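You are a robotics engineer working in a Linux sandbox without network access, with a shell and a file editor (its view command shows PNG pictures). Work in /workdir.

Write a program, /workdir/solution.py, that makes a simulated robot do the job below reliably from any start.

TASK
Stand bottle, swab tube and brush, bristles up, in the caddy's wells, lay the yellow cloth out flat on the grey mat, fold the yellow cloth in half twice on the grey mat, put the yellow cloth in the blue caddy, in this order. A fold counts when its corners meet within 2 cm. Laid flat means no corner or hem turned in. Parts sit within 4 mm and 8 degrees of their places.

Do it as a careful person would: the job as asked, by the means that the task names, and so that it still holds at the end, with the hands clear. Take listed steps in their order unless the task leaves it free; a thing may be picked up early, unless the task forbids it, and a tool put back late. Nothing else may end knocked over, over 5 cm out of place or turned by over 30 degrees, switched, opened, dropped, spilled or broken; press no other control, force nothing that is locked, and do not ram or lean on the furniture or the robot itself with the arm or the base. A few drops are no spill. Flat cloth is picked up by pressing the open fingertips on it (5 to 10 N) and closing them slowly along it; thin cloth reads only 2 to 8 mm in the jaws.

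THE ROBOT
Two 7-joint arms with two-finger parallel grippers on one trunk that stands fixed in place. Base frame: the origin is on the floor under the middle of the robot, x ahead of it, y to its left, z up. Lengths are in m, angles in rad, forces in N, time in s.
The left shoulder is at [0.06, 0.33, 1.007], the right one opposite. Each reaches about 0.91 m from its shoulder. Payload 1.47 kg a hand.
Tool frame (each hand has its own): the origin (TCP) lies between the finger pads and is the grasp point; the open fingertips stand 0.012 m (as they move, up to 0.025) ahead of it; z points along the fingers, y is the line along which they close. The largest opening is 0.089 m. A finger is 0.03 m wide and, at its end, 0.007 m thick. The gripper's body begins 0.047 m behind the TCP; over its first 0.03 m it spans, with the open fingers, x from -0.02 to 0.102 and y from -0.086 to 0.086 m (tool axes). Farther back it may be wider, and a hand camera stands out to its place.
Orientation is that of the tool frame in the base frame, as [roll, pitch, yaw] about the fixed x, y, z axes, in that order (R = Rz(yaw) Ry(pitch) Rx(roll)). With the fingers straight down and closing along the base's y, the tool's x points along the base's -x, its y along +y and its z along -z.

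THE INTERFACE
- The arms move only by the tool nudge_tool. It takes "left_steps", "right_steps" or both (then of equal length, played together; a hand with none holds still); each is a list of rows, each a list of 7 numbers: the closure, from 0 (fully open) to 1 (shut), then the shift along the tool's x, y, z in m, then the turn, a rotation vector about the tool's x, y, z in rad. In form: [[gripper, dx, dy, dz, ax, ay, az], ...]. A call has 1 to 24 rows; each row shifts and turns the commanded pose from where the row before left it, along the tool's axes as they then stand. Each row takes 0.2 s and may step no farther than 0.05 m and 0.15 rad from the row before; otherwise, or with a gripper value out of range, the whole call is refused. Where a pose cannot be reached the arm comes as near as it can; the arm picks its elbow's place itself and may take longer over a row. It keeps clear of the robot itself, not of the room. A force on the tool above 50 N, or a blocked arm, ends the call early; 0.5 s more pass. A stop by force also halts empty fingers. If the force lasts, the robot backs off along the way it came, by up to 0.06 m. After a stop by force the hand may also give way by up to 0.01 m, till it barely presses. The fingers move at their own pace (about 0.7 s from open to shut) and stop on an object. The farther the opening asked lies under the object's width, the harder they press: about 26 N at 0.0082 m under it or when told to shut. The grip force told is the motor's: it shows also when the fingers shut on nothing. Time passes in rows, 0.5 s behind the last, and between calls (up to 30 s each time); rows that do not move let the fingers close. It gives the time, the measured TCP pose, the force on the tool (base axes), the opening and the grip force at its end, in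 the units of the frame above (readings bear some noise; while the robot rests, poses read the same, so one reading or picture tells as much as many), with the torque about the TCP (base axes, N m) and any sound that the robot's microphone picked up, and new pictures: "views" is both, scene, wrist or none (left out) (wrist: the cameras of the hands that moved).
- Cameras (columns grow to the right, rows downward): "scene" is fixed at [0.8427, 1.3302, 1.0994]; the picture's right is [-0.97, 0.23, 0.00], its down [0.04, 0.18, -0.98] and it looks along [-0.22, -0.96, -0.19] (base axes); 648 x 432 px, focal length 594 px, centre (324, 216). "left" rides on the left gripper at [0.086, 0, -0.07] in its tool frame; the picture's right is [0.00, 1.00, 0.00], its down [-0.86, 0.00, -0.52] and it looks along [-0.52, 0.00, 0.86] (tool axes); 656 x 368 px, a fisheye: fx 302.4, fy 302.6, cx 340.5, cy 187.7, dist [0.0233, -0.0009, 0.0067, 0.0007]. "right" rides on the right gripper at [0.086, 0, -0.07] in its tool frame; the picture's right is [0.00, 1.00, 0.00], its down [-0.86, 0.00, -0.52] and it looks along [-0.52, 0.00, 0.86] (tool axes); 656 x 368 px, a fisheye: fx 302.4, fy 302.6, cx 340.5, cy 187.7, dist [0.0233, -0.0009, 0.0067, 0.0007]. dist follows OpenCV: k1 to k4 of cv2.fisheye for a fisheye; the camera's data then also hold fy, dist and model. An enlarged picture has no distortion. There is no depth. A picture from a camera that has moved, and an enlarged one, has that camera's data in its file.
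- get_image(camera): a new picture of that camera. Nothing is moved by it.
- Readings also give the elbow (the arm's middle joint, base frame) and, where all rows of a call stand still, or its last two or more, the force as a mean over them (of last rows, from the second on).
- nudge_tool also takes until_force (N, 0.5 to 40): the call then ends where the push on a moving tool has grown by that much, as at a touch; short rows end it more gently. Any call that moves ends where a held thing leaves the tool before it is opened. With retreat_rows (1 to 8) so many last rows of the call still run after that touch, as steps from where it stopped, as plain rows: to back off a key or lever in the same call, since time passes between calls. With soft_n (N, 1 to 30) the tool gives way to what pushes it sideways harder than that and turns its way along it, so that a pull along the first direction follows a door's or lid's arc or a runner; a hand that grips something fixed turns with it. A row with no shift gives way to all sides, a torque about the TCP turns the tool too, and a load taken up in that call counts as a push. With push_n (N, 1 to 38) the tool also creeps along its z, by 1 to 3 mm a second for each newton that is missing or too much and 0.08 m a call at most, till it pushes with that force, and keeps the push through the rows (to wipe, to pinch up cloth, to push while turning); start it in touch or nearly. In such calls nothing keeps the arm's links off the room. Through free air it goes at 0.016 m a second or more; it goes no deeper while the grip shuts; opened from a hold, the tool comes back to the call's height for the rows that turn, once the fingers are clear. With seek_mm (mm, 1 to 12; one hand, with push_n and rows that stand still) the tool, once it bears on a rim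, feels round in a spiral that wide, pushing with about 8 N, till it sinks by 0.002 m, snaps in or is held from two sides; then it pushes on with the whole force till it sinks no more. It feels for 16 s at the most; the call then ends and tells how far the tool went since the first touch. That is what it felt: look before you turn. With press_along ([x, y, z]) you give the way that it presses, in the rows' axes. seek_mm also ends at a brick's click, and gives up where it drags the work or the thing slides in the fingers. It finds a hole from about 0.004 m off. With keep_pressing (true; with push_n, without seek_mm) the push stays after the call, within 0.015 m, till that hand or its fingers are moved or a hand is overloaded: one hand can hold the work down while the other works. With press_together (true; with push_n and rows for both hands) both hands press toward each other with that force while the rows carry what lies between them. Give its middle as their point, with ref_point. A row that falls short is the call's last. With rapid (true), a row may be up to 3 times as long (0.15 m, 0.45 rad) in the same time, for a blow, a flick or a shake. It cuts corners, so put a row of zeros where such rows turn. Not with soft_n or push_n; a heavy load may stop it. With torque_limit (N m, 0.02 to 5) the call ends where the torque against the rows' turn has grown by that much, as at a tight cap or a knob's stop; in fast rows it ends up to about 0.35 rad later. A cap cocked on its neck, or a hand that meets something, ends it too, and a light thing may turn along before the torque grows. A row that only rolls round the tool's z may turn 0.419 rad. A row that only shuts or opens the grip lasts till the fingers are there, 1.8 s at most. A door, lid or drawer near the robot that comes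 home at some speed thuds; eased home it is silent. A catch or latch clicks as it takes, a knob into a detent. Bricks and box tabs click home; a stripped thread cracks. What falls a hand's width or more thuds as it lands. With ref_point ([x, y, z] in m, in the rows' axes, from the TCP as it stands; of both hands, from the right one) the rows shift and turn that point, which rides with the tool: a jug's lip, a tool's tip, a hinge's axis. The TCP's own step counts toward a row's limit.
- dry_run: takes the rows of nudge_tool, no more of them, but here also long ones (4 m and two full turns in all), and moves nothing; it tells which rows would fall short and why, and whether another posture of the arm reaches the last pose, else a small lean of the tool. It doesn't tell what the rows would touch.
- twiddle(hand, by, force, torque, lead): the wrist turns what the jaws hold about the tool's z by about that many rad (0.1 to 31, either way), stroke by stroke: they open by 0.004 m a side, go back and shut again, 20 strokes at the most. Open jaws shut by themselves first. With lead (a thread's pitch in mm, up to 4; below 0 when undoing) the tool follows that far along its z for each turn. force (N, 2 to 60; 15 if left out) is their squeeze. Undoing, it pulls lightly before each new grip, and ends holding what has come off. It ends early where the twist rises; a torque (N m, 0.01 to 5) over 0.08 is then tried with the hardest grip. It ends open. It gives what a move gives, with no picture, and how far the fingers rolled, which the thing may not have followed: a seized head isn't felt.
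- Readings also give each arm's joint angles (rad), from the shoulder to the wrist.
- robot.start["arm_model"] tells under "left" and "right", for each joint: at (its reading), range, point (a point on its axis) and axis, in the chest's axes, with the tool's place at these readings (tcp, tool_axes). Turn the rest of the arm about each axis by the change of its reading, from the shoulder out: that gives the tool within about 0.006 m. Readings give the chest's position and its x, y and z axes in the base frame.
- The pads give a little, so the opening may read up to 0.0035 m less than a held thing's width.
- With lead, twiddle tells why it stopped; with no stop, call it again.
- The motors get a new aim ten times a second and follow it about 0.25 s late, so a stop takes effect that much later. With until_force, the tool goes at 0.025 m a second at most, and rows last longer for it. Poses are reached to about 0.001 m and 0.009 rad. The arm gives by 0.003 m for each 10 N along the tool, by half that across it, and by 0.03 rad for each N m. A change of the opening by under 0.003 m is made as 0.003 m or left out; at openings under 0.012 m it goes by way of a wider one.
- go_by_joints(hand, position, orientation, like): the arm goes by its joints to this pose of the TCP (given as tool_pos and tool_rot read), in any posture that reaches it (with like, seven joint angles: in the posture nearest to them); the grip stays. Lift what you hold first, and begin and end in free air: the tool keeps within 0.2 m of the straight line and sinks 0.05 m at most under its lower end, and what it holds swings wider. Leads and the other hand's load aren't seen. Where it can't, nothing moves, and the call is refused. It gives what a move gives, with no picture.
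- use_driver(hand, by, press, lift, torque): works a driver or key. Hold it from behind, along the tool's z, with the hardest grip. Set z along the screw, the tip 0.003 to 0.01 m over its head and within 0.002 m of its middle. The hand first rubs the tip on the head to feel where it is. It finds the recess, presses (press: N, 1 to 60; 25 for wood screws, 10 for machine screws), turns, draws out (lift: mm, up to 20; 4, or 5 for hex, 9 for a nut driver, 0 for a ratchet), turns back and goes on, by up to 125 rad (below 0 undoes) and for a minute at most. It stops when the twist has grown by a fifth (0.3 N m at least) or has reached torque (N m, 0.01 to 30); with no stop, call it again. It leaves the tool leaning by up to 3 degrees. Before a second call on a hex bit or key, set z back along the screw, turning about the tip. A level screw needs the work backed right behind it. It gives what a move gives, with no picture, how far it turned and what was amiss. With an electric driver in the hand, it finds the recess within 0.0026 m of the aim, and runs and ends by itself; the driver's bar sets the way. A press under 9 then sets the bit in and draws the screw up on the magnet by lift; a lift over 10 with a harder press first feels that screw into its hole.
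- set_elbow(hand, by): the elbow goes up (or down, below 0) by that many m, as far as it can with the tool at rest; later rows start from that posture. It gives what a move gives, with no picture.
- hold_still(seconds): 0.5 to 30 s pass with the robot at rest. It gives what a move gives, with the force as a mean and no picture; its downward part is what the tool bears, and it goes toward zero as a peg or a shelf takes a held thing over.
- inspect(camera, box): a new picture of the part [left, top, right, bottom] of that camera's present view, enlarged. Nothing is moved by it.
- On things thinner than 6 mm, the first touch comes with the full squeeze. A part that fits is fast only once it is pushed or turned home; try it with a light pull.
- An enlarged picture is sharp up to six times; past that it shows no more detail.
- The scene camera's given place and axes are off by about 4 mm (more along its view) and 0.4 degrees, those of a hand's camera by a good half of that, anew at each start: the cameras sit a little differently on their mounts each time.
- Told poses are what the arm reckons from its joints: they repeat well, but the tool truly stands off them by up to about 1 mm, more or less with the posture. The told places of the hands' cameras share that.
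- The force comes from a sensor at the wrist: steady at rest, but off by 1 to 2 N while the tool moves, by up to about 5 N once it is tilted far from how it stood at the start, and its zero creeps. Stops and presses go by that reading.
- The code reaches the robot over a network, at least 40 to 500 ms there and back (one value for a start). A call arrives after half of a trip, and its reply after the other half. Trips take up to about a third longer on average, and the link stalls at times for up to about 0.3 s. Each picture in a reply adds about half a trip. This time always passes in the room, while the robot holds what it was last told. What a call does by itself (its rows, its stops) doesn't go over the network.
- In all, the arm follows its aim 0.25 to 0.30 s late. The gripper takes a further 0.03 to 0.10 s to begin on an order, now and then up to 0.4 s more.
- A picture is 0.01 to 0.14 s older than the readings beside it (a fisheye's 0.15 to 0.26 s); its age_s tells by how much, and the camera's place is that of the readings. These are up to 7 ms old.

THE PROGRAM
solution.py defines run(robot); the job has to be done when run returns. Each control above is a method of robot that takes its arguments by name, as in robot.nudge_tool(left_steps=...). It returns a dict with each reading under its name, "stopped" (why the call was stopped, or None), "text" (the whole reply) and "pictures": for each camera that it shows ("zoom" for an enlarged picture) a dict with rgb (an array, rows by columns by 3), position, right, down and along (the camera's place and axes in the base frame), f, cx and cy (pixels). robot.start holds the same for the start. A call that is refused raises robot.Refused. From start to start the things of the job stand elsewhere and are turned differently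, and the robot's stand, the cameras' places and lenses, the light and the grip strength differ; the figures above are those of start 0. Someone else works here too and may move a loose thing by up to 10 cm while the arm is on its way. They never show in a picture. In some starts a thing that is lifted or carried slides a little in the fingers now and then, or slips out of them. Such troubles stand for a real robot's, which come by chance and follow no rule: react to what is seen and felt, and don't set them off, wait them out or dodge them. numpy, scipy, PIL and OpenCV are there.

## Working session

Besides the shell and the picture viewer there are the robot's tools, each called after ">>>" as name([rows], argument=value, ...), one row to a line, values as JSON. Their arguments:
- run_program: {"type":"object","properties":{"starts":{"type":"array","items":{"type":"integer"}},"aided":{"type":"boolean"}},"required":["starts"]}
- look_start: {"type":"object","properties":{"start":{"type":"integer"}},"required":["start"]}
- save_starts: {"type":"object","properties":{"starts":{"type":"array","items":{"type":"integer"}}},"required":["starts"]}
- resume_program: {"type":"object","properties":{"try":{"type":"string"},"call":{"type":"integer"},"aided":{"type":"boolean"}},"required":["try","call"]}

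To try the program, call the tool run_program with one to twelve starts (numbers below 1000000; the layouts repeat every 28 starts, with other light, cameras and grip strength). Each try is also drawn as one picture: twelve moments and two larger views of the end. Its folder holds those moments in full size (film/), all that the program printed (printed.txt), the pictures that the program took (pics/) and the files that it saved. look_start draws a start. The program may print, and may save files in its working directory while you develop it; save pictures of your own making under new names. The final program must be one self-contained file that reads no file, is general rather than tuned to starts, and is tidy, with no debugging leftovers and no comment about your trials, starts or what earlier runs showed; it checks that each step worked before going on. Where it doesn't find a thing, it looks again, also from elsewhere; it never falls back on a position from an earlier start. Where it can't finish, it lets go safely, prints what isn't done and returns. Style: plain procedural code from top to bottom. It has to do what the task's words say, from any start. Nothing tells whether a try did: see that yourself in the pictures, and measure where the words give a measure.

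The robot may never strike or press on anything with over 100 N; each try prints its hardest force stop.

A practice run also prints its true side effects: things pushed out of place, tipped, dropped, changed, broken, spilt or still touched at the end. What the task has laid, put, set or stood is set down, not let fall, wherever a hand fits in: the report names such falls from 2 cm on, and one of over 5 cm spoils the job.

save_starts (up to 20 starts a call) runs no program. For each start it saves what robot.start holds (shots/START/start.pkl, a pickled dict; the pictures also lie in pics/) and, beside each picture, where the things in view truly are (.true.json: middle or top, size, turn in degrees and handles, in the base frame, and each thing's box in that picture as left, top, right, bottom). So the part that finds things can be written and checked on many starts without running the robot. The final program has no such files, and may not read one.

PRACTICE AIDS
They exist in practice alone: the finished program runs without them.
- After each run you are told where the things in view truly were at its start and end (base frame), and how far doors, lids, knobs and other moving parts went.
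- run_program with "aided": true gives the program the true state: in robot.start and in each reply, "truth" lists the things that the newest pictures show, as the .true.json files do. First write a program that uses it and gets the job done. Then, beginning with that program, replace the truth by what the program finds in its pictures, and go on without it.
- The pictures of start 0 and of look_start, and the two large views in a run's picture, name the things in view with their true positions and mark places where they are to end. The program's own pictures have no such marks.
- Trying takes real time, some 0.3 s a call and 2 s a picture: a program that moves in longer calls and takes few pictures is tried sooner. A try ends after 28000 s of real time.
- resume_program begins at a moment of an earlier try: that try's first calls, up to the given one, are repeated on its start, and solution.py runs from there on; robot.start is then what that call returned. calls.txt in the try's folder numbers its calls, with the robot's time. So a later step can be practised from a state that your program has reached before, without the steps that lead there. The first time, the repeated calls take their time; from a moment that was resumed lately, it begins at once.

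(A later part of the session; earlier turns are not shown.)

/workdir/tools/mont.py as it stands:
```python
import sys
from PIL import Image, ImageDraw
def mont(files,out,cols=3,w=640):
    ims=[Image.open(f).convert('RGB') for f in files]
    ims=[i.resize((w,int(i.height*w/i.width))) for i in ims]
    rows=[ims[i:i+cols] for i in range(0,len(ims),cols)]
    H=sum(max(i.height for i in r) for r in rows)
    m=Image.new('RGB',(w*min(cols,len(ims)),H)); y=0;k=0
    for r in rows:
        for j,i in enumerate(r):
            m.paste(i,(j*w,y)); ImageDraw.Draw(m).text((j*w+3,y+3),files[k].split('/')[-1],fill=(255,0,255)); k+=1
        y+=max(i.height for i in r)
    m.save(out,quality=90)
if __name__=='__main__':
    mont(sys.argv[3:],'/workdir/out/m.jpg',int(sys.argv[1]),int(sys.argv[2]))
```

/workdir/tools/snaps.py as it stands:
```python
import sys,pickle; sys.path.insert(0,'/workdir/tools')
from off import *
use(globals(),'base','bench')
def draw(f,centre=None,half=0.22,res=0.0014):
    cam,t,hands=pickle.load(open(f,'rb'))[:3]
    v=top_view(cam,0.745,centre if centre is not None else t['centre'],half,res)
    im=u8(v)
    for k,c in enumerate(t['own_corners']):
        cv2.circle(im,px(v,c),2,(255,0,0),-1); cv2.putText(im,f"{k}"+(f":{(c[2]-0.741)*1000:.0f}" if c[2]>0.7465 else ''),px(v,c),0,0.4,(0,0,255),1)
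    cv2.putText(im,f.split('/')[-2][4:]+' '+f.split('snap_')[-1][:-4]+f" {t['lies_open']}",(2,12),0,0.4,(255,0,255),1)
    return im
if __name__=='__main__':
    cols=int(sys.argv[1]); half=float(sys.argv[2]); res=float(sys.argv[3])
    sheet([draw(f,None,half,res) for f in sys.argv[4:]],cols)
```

>>> run_program(starts=[1,3,9,12,22,24], aided=true)

```text
start 1: the program ran to its end; ended at 82 s after 35 calls; force stops 0; side effects: none; picture: runs/026_start1/film.png
truly, at the start (base frame, m): flux cleaner bottle middle [0.534, 0.335, 0.79], turned 116.0 degrees; swab tube middle [0.517, 0.615, 0.784], turned 92.0 degrees; flux brush middle [0.568, 0.497, 0.747], turned 179.0 degrees; yellow cloth middle [0.766, 0.458, 0.759], its own corners [[0.808, 0.498, 0.741], [0.788, 0.351, 0.741], [0.794, 0.365, 0.743], [0.644, 0.544, 0.741]], 33% lying open; grey mat top [0.71, 0.13, 0.742], turned -90.0 degrees; blue caddy top [0.647, -0.19, 0.744], turned -90.0 degrees; blue caddy middle [0.675, -0.19, 0.76], turned -90.0 degrees
truly, at the end (base frame, m): flux cleaner bottle middle [0.534, 0.335, 0.79], turned 116.0 degrees; swab tube middle [0.517, 0.615, 0.784], turned 92.0 degrees; flux brush middle [0.568, 0.497, 0.747], turned 179.0 degrees; yellow cloth middle [0.635, 0.104, 0.75], its own corners [[0.782, 0.132, 0.745], [0.598, -0.077, 0.741], [0.7, 0.049, 0.744], [0.564, 0.251, 0.744]], 52% lying open; grey mat top [0.71, 0.13, 0.742], turned -90.0 degrees; blue caddy top [0.647, -0.19, 0.744], turned -90.0 degrees; blue caddy middle [0.675, -0.19, 0.76], turned -90.0 degrees

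start 3: the program ran to its end; ended at 86 s after 34 calls; force stops 0; side effects: none; picture: runs/026_start3/film.png
truly, at the start (base frame, m): flux cleaner bottle middle [0.563, 0.304, 0.79], turned -87.0 degrees; swab tube middle [0.536, 0.381, 0.784], turned -85.0 degrees; flux brush middle [0.551, 0.483, 0.747], turned 177.0 degrees; yellow cloth middle [0.779, 0.399, 0.758], its own corners [[0.813, 0.425, 0.741], [0.849, 0.359, 0.76], [0.834, 0.333, 0.768], [0.655, 0.467, 0.741]], 29% lying open; grey mat top [0.71, 0.08, 0.742], turned -90.0 degrees; blue caddy top [0.647, -0.24, 0.744], turned -90.0 degrees; blue caddy middle [0.675, -0.24, 0.76], turned -90.0 degrees
truly, at the end (base frame, m): flux cleaner bottle middle [0.563, 0.304, 0.79], turned -87.0 degrees; swab tube middle [0.536, 0.381, 0.784], turned -85.0 degrees; flux brush middle [0.551, 0.483, 0.747], turned 177.0 degrees; yellow cloth middle [0.737, 0.063, 0.746], its own corners [[0.783, -0.057, 0.743], [0.624, -0.099, 0.748], [0.584, 0.194, 0.743], [0.838, 0.172, 0.743]], 80% lying open; grey mat top [0.71, 0.08, 0.742], turned -90.0 degrees; blue caddy top [0.647, -0.24, 0.744], turned -90.0 degrees; blue caddy middle [0.675, -0.24, 0.76], turned -90.0 degrees

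start 9: the program ran to its end; ended at 92 s after 35 calls; force stops 0; side effects: none; picture: runs/026_start9/film.png
truly, at the start (base frame, m): flux cleaner bottle middle [0.569, 0.391, 0.79], turned -27.0 degrees; swab tube middle [0.647, 0.572, 0.784], turned 139.0 degrees; flux brush middle [0.547, 0.562, 0.747], turned 166.0 degrees; yellow cloth middle [0.757, 0.437, 0.757], its own corners [[0.787, 0.457, 0.741], [0.84, 0.391, 0.741], [0.821, 0.367, 0.744], [0.612, 0.475, 0.741]], 32% lying open; grey mat top [0.71, 0.13, 0.742], turned -90.0 degrees; blue caddy top [0.647, -0.19, 0.744], turned -90.0 degrees
truly, at the end (base frame, m): flux cleaner bottle middle [0.569, 0.391, 0.79], turned -27.0 degrees; swab tube middle [0.647, 0.572, 0.784], turned 139.0 degrees; flux brush middle [0.547, 0.562, 0.747], turned 166.0 degrees; yellow cloth middle [0.696, 0.133, 0.746], its own corners [[0.795, 0.283, 0.743], [0.851, 0.0, 0.743], [0.574, -0.003, 0.743], [0.563, 0.239, 0.743]], 88% lying open; grey mat top [0.71, 0.13, 0.742], turned -90.0 degrees; blue caddy top [0.647, -0.19, 0.744], turned -90.0 degrees; blue caddy middle [0.675, -0.19, 0.76], turned -90.0 degrees

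start 12: the program ran to its end; ended at 80 s after 34 calls; force stops 0; side effects: none; picture: runs/026_start12/film.png
truly, at the start (base frame, m): flux cleaner bottle middle [0.53, 0.317, 0.79], turned 17.0 degrees; swab tube middle [0.594, 0.556, 0.784], turned 33.0 degrees; flux brush middle [0.556, 0.453, 0.747], turned 169.0 degrees; yellow cloth middle [0.773, 0.393, 0.757], its own corners [[0.794, 0.423, 0.741], [0.851, 0.365, 0.741], [0.825, 0.318, 0.752], [0.646, 0.465, 0.741]], 31% lying open; grey mat top [0.71, 0.08, 0.742], turned -90.0 degrees; blue caddy top [0.647, -0.24, 0.744], turned -90.0 degrees
truly, at the end (base frame, m): flux cleaner bottle middle [0.53, 0.317, 0.79], turned 17.0 degrees; swab tube middle [0.594, 0.556, 0.784], turned 33.0 degrees; flux brush middle [0.556, 0.453, 0.747], turned 169.0 degrees; yellow cloth middle [0.771, 0.055, 0.753], its own corners [[0.708, 0.031, 0.752], [0.753, -0.087, 0.745], [0.614, 0.087, 0.743], [0.82, 0.185, 0.743]], 48% lying open; grey mat top [0.71, 0.08, 0.742], turned -90.0 degrees; blue caddy top [0.647, -0.24, 0.744], turned -90.0 degrees; blue caddy middle [0.675, -0.24, 0.76], turned -90.0 degrees

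start 22: the program ran to its end; ended at 88 s after 35 calls; force stops 0; side effects: none; picture: runs/026_start22/film.png
truly, at the start (base frame, m): flux cleaner bottle middle [0.509, 0.312, 0.79], turned 45.0 degrees; swab tube middle [0.691, 0.524, 0.784], turned 52.0 degrees; flux brush middle [0.538, 0.463, 0.747], turned 176.0 degrees; yellow cloth middle [0.779, 0.403, 0.757], its own corners [[0.805, 0.424, 0.741], [0.87, 0.33, 0.741], [0.835, 0.332, 0.75], [0.646, 0.465, 0.741]], 33% lying open; grey mat top [0.71, 0.08, 0.742], turned -90.0 degrees; blue caddy top [0.647, -0.24, 0.744], turned -90.0 degrees
truly, at the end (base frame, m): flux cleaner bottle middle [0.509, 0.312, 0.79], turned 45.0 degrees; swab tube middle [0.691, 0.524, 0.784], turned 52.0 degrees; flux brush middle [0.538, 0.463, 0.747], turned 176.0 degrees; yellow cloth middle [0.692, 0.074, 0.747], its own corners [[0.802, 0.219, 0.746], [0.839, -0.064, 0.749], [0.564, -0.062, 0.743], [0.566, 0.192, 0.743]], 88% lying open; grey mat top [0.71, 0.08, 0.742], turned -90.0 degrees; blue caddy top [0.647, -0.24, 0.744], turned -90.0 degrees; blue caddy middle [0.675, -0.24, 0.76], turned -90.0 degrees

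start 24: the program ran to its end; ended at 90 s after 34 calls; force stops 0; side effects: none; picture: runs/026_start24/film.png
truly, at the start (base frame, m): flux cleaner bottle middle [0.565, 0.314, 0.79], turned -106.0 degrees; swab tube middle [0.511, 0.212, 0.784], turned -12.0 degrees; flux brush middle [0.533, 0.47, 0.747], turned -174.0 degrees; yellow cloth middle [0.753, 0.368, 0.757], its own corners [[0.784, 0.403, 0.742], [0.826, 0.334, 0.758], [0.806, 0.304, 0.763], [0.622, 0.431, 0.741]], 32% lying open; grey mat top [0.71, 0.08, 0.742], turned -90.0 degrees; blue caddy top [0.647, -0.24, 0.744], turned -90.0 degrees
truly, at the end (base frame, m): flux cleaner bottle middle [0.565, 0.314, 0.79], turned -106.0 degrees; swab tube middle [0.511, 0.212, 0.784], turned -12.0 degrees; flux brush middle [0.533, 0.47, 0.747], turned -174.0 degrees; yellow cloth middle [0.739, 0.06, 0.746], its own corners [[0.8, -0.056, 0.749], [0.634, -0.109, 0.745], [0.576, 0.182, 0.743], [0.836, 0.186, 0.743]], 79% lying open; grey mat top [0.71, 0.08, 0.742], turned -90.0 degrees; blue caddy top [0.647, -0.24, 0.744], turned -90.0 degrees; blue caddy middle [0.675, -0.24, 0.76], turned -90.0 degrees
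```

```bash
cd /workdir; python3 tools/snaps.py 6 0.22 0.0016 $(ls runs/026_*/snap_k0.pkl; ls runs/026_*/snap_z.pkl); for s in 1 3 9 12 22 24; do echo == $s; grep "pinched\|span\|drawn\|laid\| z own" runs/026_start$s/log.txt | cut -c1-160 | tail -4; done
```

```text
== 1
[59.1] pinched stop= | r p=[0.6559 0.1011 0.7723] w=0.0032 gf=28.1 F=[0.2, -0.1, 0.4]
[71.3] drawn stop= | l p=[0.5897 0.2249 0.7693] w=0.0032 gf=4.3 F=[-1.3, 1.0, 3.7] | r p=[0.5893 0.013  0.7733] w=0.0032 gf=28.1 F=[-1.7, -1.8, 6.4]
    laid own [[0.782,0.133,0.746],[0.593,-0.066,0.741],[0.7,0.049,0.743],[0.581,0.233,0.743]] open 0.5 top 0.773 
    z own [[0.782,0.132,0.745],[0.598,-0.077,0.741],[0.7,0.049,0.744],[0.564,0.251,0.744]] open 0.52 top 0.775 
== 3
[60.8] pinched stop= | r p=[0.7803 0.0477 0.7739] w=0.0086 gf=23.4 F=[0.2, -0.2, 0.5]
[75.2] drawn stop= | l p=[0.8057 0.176  0.7713] w=0.0027 gf=6.9 F=[-0.1, -0.3, 1.3] | r p=[ 0.7998 -0.037   0.7733] w=0.0082 gf=22.4 F=[1.0, -0.6, 2.8]
    laid own [[0.799,-0.06,0.743],[0.623,-0.099,0.748],[0.584,0.194,0.743],[0.838,0.17,0.743]] open 0.79 top 0.769 
    z own [[0.783,-0.057,0.743],[0.624,-0.099,0.748],[0.584,0.194,0.743],[0.838,0.172,0.743]] open 0.8 top 0.766 
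== 9
[65.7] pinched stop= | r p=[0.5797 0.1934 0.7726] w=0.0029 gf=3.3 F=[-0.1, 0.3, 0.4]
[79.5] drawn stop= | l p=[0.5896 0.2109 0.7693] w=0.0029 gf=7.3 F=[-0.7, 0.2, 1.7] | r p=[0.5916 0.0298 0.7719] w=0.0020 gf=28.4 F=[-1.8, -1.7, 5.5]
    laid own [[0.795,0.283,0.743],[0.851,0.0,0.743],[0.596,0.018,0.743],[0.578,0.223,0.743]] open 0.85 top 0.771 
    z own [[0.795,0.283,0.743],[0.851,0.0,0.743],[0.574,-0.003,0.743],[0.563,0.239,0.743]] open 0.88 top 0.771 
== 12
[56.7] pinched stop= | r p=[0.7462 0.0516 0.7735] w=0.0057 gf=5.6 F=[-0.1, -0.7, 1.3]
[69.3] drawn stop= | l p=[0.8041 0.1715 0.7721] w=0.0024 gf=27.4 F=[0.4, 0.1, 0.3] | r p=[ 0.8025 -0.0324  0.7762] w=0.0051 gf=3.9 F=[-0.4, -0.4, 2.7]
    laid own [[0.711,0.025,0.752],[0.75,-0.092,0.743],[0.614,0.087,0.743],[0.816,0.179,0.743]] open 0.46 top 0.78 
    z own [[0.708,0.031,0.752],[0.753,-0.087,0.745],[0.614,0.087,0.743],[0.82,0.185,0.743]] open 0.48 top 0.784 
== 22
[64.2] pinched stop= | r p=[0.5739 0.1307 0.7695] w=0.0029 gf=6.0 F=[0.7, 0.8, 0.1]
[77.8] drawn stop= | l p=[0.5906 0.168  0.7691] w=0.0024 gf=27.4 F=[0.1, 0.1, 1.0] | r p=[ 0.5894 -0.0295  0.7697] w=0.0024 gf=5.1 F=[-0.2, -0.2, 0.9]
    laid own [[0.802,0.219,0.746],[0.839,-0.064,0.749],[0.588,-0.034,0.743],[0.576,0.181,0.743]] open 0.85 top 0.77 
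    z own [[0.802,0.219,0.746],[0.839,-0.064,0.749],[0.564,-0.062,0.743],[0.566,0.192,0.743]] open 0.88 top 0.77 
== 24
[66.0] pinched stop= | r p=[0.7404 0.0624 0.7743] w=0.0050 gf=5.8 F=[0.3, 0.7, 1.0]
[79.2] drawn stop= | l p=[0.803  0.167  0.7712] w=0.0036 gf=7.5 F=[0.9, -0.3, 1.4] | r p=[ 0.8016 -0.028   0.7752] w=0.0050 gf=6.5 F=[0.7, 0.2, 3.3]
    laid own [[0.791,-0.046,0.747],[0.634,-0.109,0.745],[0.576,0.182,0.743],[0.826,0.176,0.743]] open 0.77 top 0.772 
    z own [[0.8,-0.056,0.749],[0.634,-0.109,0.745],[0.576,0.182,0.743],[0.836,0.186,0.743]] open 0.79 top 0.772 
```

View /workdir/out/t.jpg

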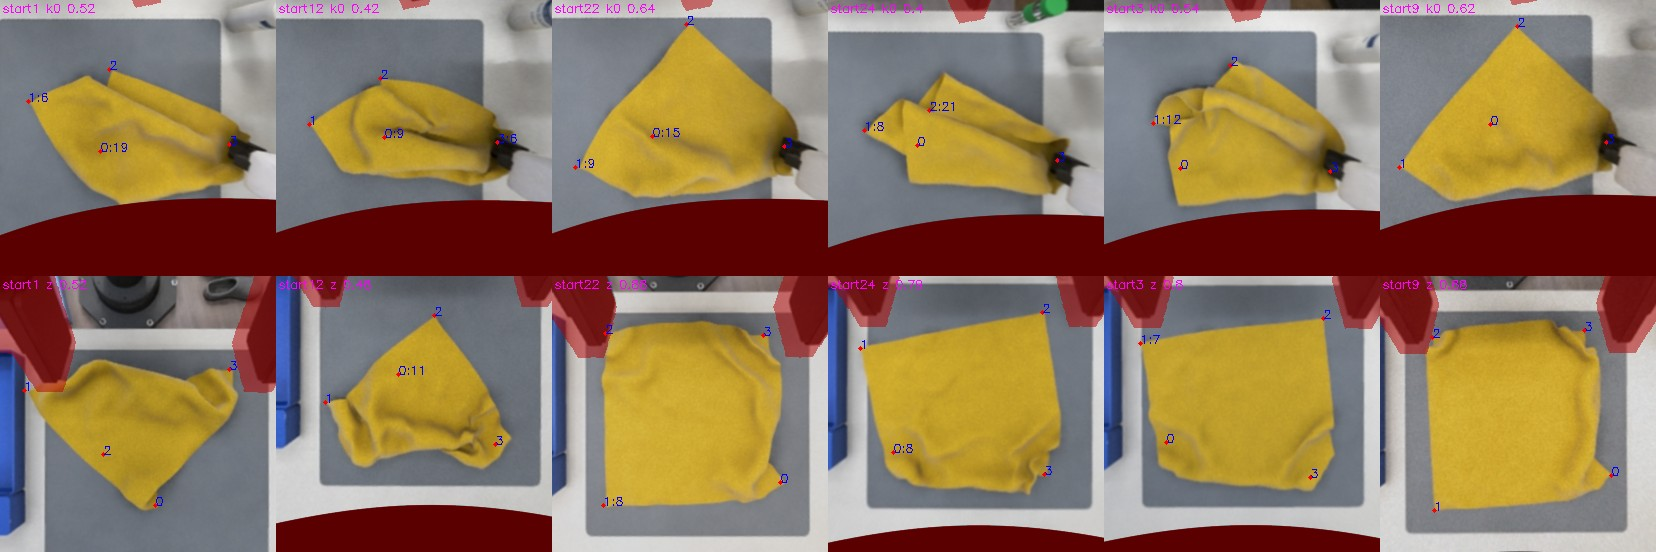

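```bash
cd /workdir; ls runs/026_start22/pics runs/026_start22/film; python3 tools/mont.py 3 570 $(ls runs/026_start22/pics/*_left.png | tail -2) $(ls runs/026_start22/pics/*_right.png | tail -1) $(ls runs/026_start22/film/* | tail -4 | head -3); tail -8 runs/026_start24/calls.txt
```

```text
runs/026_start22/film:
00_0s.png
01_8s.png
02_13s.png
03_26s.png
04_35s.png
05_44s.png
06_55s.png
07_63s.png
08_69s.png
09_78s.png
10_85s.png
11_88s.png

runs/026_start22/pics:
000_left.json
000_left.png
000_right.json
000_right.png
000_scene.json
000_scene.png
005_left.json
005_left.png
008_left.json
008_left.png
022_right.json
022_right.png
026_right.json
026_right.png
036_left.json
036_left.png
040_left.json
040_left.png
046_right.json
046_right.png
27 75.0 s nudge_tool
28 79.2 s nudge_tool
29 79.4 s get_image
30 81.9 s nudge_tool
31 83.8 s nudge_tool
32 87.2 s nudge_tool
33 89.9 s nudge_tool
34 90.2 s get_image
```

View /workdir/out/m.jpg

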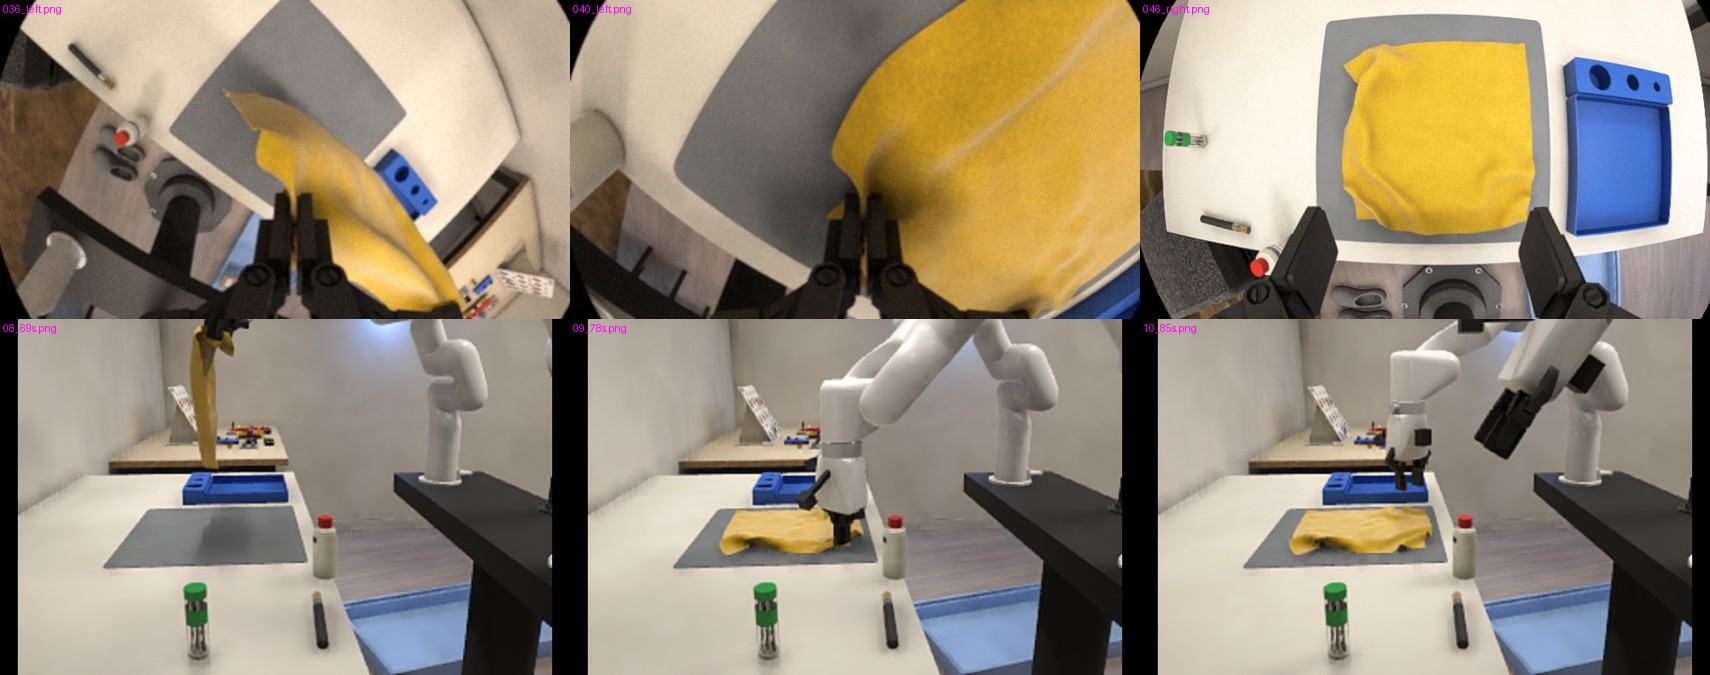

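```bash
cd /workdir && wc -l src/*.py && cat src/base.py
```

```text
  326 src/base.py
  186 src/bench.py
   44 src/c1.py
   42 src/c2.py
   23 src/c3.py
  131 src/cloth_move.py
   62 src/cloth_see.py
   34 src/dev.py
   26 src/e1.py
   24 src/e2.py
   16 src/e3.py
   17 src/e4.py
   12 src/e5.py
    9 src/e6.py
  469 src/items.py
 1421 total
"""Stand bottle, swab tube and brush in the caddy, then spread, fold and put away the yellow cloth."""
import cv2
import numpy as np
from scipy import ndimage, optimize
from scipy.spatial.transform import Rotation as Rot

HANDS = ("left", "right")
SHOULDER = {"left": np.array([0.06, 0.33, 1.007]), "right": np.array([0.06, -0.33, 1.007])}
UP = np.array([0.0, 0.0, 1.0])
OPEN = 0.089
CAMERA = np.array([0.086, 0.0, -0.07])  # a hand camera's place in its tool frame
LOOK_TILT = 0.545  # the tool's lean at which its camera looks straight down

NOW = {}  # the newest readings
GRIP = {}  # the closure last asked of each hand
RIG = {}  # the robot and what has been measured of its cameras
WORLD = {}  # what has been measured of the bench


class Trouble(Exception):
    """A step cannot be finished."""


# ---------------------------------------------------------------- geometry

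def vec(*parts):
    return np.hstack(parts).astype(float)


def norm(v):
    return float(np.linalg.norm(v))


def unit(v):
    return np.asarray(v, float) / max(norm(v), 1e-9)


def toward(angle):
    return np.array([np.cos(angle), np.sin(angle)])


def bearing(v):
    return float(np.arctan2(v[1], v[0]))


def wrap(angle):
    return (angle + np.pi) % (2 * np.pi) - np.pi


def cross(a, b):
    return a[..., 0] * b[..., 1] - a[..., 1] * b[..., 0]


def rotv(v):
    return Rot.from_rotvec(v).as_matrix()


def lean(heading, tilt):
    """Tool axes with the camera toward heading, the fingers leaning that way by tilt and closing level."""
    return rotv([0, 0, heading]) @ rotv([0, -tilt, 0]) @ np.diag([1.0, -1.0, -1.0])


def outward(hand, xy):
    return bearing(np.asarray(xy)[:2] - SHOULDER[hand][:2])


def spare_reach(hand, p, R):
    """How far the arm is from being stretched out at this tool pose."""
    back = p - 0.247 * R[:, 2] - SHOULDER[hand]
    return 0.649 - norm(back - 0.076 * unit(back - (back @ R[:, 2]) * R[:, 2]))


def tip_ahead(opening):
    """How far the fingertips stand ahead of the TCP."""
    return float(np.interp(opening, [0, 0.022, 0.045, 0.067, OPEN], [0.0246, 0.025, 0.0236, 0.0195, 0.0123]))


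def tip_drop(R, opening):
    """How far the fingertips' lowest corner lies under the TCP."""
    return -R[2, 2] * tip_ahead(opening) + 0.015 * abs(R[2, 0])


def closure(opening):
    return 1 - opening / OPEN


def gap_to_segment(p, a, b):
    t = np.clip((p - a) @ (b - a) / max((b - a) @ (b - a), 1e-12), 0, 1)
    return np.linalg.norm(p - a - np.multiply.outer(t, b - a), axis=-1)


# ---------------------------------------------------------------- motion

def call(name, **args):
    reply = getattr(RIG["robot"], name)(**args)
    NOW.update(reply)
    return reply


def pose(hand):
    return vec(NOW[hand + "_tool_pos"]), Rot.from_euler("xyz", NOW[hand + "_tool_rot"]).as_matrix()


def width(hand):
    return NOW[hand + "_gripper_width"]


def play(rows, **options):
    """Play rows for one or both hands; returns why they were stopped, or None."""
    total = len(next(iter(rows.values())))
    size = int(np.ceil(total / np.ceil(total / 24)))
    for k in range(0, total, size):
        part = {h + "_steps": np.array(rows[h][k:k + size], float).tolist() for h in rows}
        if call("nudge_tool", **part, **options)["stopped"]:
            break
    return NOW["stopped"]


def move(paths, step=0.045, turn=0.14, rest=0, **options):
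    """Follow paths, hand -> [(position, axes), ...]; two hands pass their n-th poses together."""
    at = {h: pose(h) for h in paths}
    rows = {h: [] for h in paths}
    for k in range(max(len(path) for path in paths.values())):
        goal = {h: path[min(k, len(path) - 1)] for h, path in paths.items()}
        spin = {h: Rot.from_matrix(at[h][1].T @ goal[h][1]).as_rotvec() for h in paths}
        n = int(max(max(norm(goal[h][0] - at[h][0]) / step, norm(spin[h]) / turn) for h in paths)) + 1
        for h in paths:
            p, R = at[h]
            for _ in range(n):
                rows[h].append([GRIP[h], *(R.T @ (goal[h][0] - p) / n), *(spin[h] / n)])
                R = R @ rotv(spin[h] / n)
            at[h] = goal[h]
    for h in paths:
        rows[h] += [[GRIP[h], 0, 0, 0, 0, 0, 0]] * rest
    return play(rows, **options)


def go(hand, p, R=None, **options):
    return move({hand: [(p, pose(hand)[1] if R is None else R)]}, **options)


def shift(hand, by, **options):
    return go(hand, pose(hand)[0] + by, **options)


def jaws(hands, to, rows=1, **options):
    """Bring the closure of one hand, or of several, to a value in so many rows."""
    steps = {}
    for h in [hands] if isinstance(hands, str) else hands:
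        steps[h] = [[g, 0, 0, 0, 0, 0, 0] for g in np.linspace(GRIP[h], to, rows + 1)[1:]]
        GRIP[h] = to
    return play(steps, **options)


def within_reach(hand, p, R):
    """p, drawn toward the shoulder as far as the arm needs."""
    p = vec(p)
    while spare_reach(hand, p, R) < 0.012 and norm((p - SHOULDER[hand])[:2]) > 0.3:
        p[:2] -= 0.004 * toward(outward(hand, p))
    return p


def twist(hand, p, R):
    """How far the camera's side is turned from pointing away from the shoulder."""
    return wrap(bearing(np.cross(UP, R[:, 1])) - outward(hand, p))


def unwind(hand, p, R):
    """Go to a pose by the joints, into the plain posture: elbow up, wrist untwisted."""
    like = [outward(hand, p) * (-1 if hand == "left" else 1), 0.1, 0.0, 2.0, 0.0, 0.8, -twist(hand, p, R)]
    try:
        call("go_by_joints", hand=hand, position=p.tolist(), orientation=Rot.from_matrix(R).as_euler("xyz").tolist(), like=like)
    except RIG["robot"].Refused:
        go(hand, p, R)


def travel(hand, p, R, over=0.17, **options):
    """Go to a pose by a way that keeps the TCP so far over the bench between its ends."""
    p0, R0 = pose(hand)
    z = WORLD["table"] + over
    way = [(within_reach(hand, vec(p0[:2], z), R0), R0)] if p0[2] < z - 0.005 else []
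    high = within_reach(hand, vec(p[:2], max(p[2], z)), R)
    last = [(p, R)] if norm(p - high) > 0.001 else []
    if abs(twist(hand, p, R)) < 1.7 and abs(twist(hand, p, R) - twist(hand, p0, R0)) < 2.4:
        if move({hand: way + [(high, R)] + last}, **options) or norm(pose(hand)[0] - p) < 0.01:
            return NOW["stopped"]
        print('travel fell short', hand, pose(hand)[0], p, NOW[hand + "_joint angles"])  # DEV
        p0, R0 = pose(hand)
        way = [(within_reach(hand, vec(p0[:2], z), R0), R0)] if p0[2] < z - 0.005 else []
    if way:
        move({hand: way})
    unwind(hand, high, R)
    return move({hand: [(p, R)]}, **options)


def view_pose(hand, xy, height, heading=None):
    """The tool pose that puts the hand's camera so high over xy, or as near as the arm reaches."""
    R = lean(outward(hand, xy) if heading is None else heading, LOOK_TILT)
    return within_reach(hand, vec(xy[:2], WORLD["table"] + height) - R @ CAMERA, R), R


def park_pose(hand):
    xy = vec(0.50, 0.50 if hand == "left" else -0.36)
    return vec(xy, WORLD["table"] + 0.26), lean(0, LOOK_TILT)


def park(hand, plain=False):
    """Send a hand to its own side; its arm is untwisted there if asked, or if it needs it."""
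    if norm(pose(hand)[0] - park_pose(hand)[0]) > 0.02:
        travel(hand, *park_pose(hand))
    joints = NOW[hand + "_joint angles"]
    print('park', hand, joints)  # DEV
    if plain or max(abs(joints[2]), abs(joints[4]), abs(joints[6])) > 1.6:
        unwind(hand, *park_pose(hand))


def other(hand):
    return "right" if hand == "left" else "left"


def make_room(hand, xy):
    """Send the other hand away if it is near where this one is going."""
    if gap_to_segment(pose(other(hand))[0][:2], pose(hand)[0][:2], xy[:2]) < 0.36:
        park(other(hand))


# ---------------------------------------------------------------- pictures

def picture(hand):
    """A picture from a hand at rest, with the measured error of its mount taken out."""
    cam = dict(call("get_image", camera=hand)["pictures"][hand], tool=pose(hand), opening=width(hand))
    return corrected(cam, RIG[hand])


def corrected(cam, error):
    """error: the camera's shift and turn in the tool frame and the share by which its focal length is off."""
    R = cam["tool"][1]
    turn = rotv(R @ error[3:6])
    out = dict(cam, position=cam["position"] + R @ error[:3], f=cam["f"] * (1 + error[6]), fy=cam["fy"] * (1 + error[6]))
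    out.update({k: turn @ cam[k] for k in ("right", "down", "along")})
    return out


def look(hand, xy, height, heading=None):
    make_room(hand, xy)
    GRIP[hand] = 0.0
    travel(hand, *view_pose(hand, xy, height, heading), over=min(0.17, height - 0.104), rest=2)
    return picture(hand)


def project(cam, points):
    d = np.asarray(points, float) - cam["position"]
    x, y, z = d @ cam["right"], d @ cam["down"], d @ cam["along"]
    r = np.hypot(x, y)
    a = np.arctan2(r, z)
    s = a * np.polyval([*cam["dist"][::-1], 1], a * a) / np.maximum(r, 1e-9)
    return np.stack([cam["cx"] + cam["f"] * x * s, cam["cy"] + cam["fy"] * y * s], -1)


def clear_view(cam):
    """The pixels that the hand's own fingers do not hide."""
    mask = np.ones(cam["rgb"].shape[:2], np.uint8)
    p, R = cam["tool"]
    half, tip = cam["opening"] / 2, tip_ahead(cam["opening"])
    for side in (-1, 1):
        for x, y0, y1, z0, z1 in ((0.017, -0.002, 0.01, tip - 0.03, tip + 0.002), (0.018, -0.002, 0.016, tip - 0.06, tip - 0.022),
                                  (0.022, -0.002, 0.04, tip - 0.09, tip - 0.045)):
            box = np.array([[a, side * (half + b), c] for a in (-x, x) for b in (y0, y1) for c in (z0, z1)])
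            cv2.fillConvexPoly(mask, cv2.convexHull(project(cam, p + box @ R.T).astype(np.int32)), 0)
    v, u = np.indices(mask.shape)
    mask[np.hypot(u - cam["cx"], v - cam["cy"]) > 1.08 * cam["f"]] = 0
    return mask


def balanced(cam):
    """The picture scaled so that the white bench reads about 1 in each colour."""
    rgb = cv2.GaussianBlur(cam["rgb"], (0, 0), 0.6).astype(np.float32)
    flat = rgb[::3, ::3].reshape(-1, 3)
    pale = flat[flat.min(1) > 0.68 * flat.max(1)]
    return rgb / pale[pale.sum(1) >= np.percentile(pale.sum(1), 85)].mean(0)


def top_view(cam, z, centre, half, res):
    """The picture as a map of the level plane at z: rows go along x, columns along y."""
    half = np.broadcast_to(half, 2)
    origin = np.asarray(centre)[:2] - half
    X, Y = np.meshgrid(*(origin[i] + res * np.arange(int(2 * half[i] / res) + 1) for i in range(2)), indexing="ij")
    uv = project(cam, np.dstack([X, Y, np.full_like(X, z)])).astype(np.float32)
    rgb = cv2.remap(balanced(cam), uv, None, cv2.INTER_LINEAR)
    seen = cv2.remap(clear_view(cam), uv, None, cv2.INTER_NEAREST) > 0
    return {"rgb": rgb, "seen": seen, "origin": origin, "res": res, "z": z, "eye": cam["position"]}


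def places(view, mask):
    return view["origin"] + view["res"] * np.argwhere(mask)


def sample(view, layer, xy):
    index = np.moveaxis((np.asarray(xy) - view["origin"]) / view["res"], -1, 0)
    return ndimage.map_coordinates(np.asarray(layer, np.float32), index, order=1)


def coloured(view, colour):
    hue, sat, val = cv2.split(cv2.cvtColor(view["rgb"], cv2.COLOR_RGB2HSV))
    mid, span, least = {"red": (0, 16, 0.4), "brown": (32, 16, 0.3), "yellow": (45, 17, 0.3), "cloth": (48, 8, 0.62),
                        "green": (135, 35, 0.25), "blue": (220, 22, 0.35)}[colour]
    return view["seen"] & (np.abs((hue - mid + 180) % 360 - 180) < span) & (sat > least) & (val > 0.1)


def patches(view, mask, least):
    """The connected parts of a mask that cover at least so many square metres, largest first."""
    labels, count = ndimage.label(mask)
    areas = np.bincount(labels.ravel(), minlength=count + 1)[1:] * view["res"] ** 2
    return [labels == k + 1 for k in np.argsort(-areas) if areas[k] >= least]


def opened(view, mask, size):
    n = 2 * int(size / view["res"] / 2) + 1
    return cv2.morphologyEx(mask.astype(np.uint8), cv2.MORPH_OPEN, cv2.getStructuringElement(cv2.MORPH_ELLIPSE, (n, n))) > 0


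def box_of(points):
    """Middle, direction of the long side, length and breadth of the least rectangle round points."""
    c = cv2.boxPoints(cv2.minAreaRect((points * 1000).astype(np.float32))).astype(float) / 1000
    a, b = sorted((c[1] - c[0], c[2] - c[1]), key=norm, reverse=True)
    return c.mean(0), unit(a), norm(a), norm(b)
```

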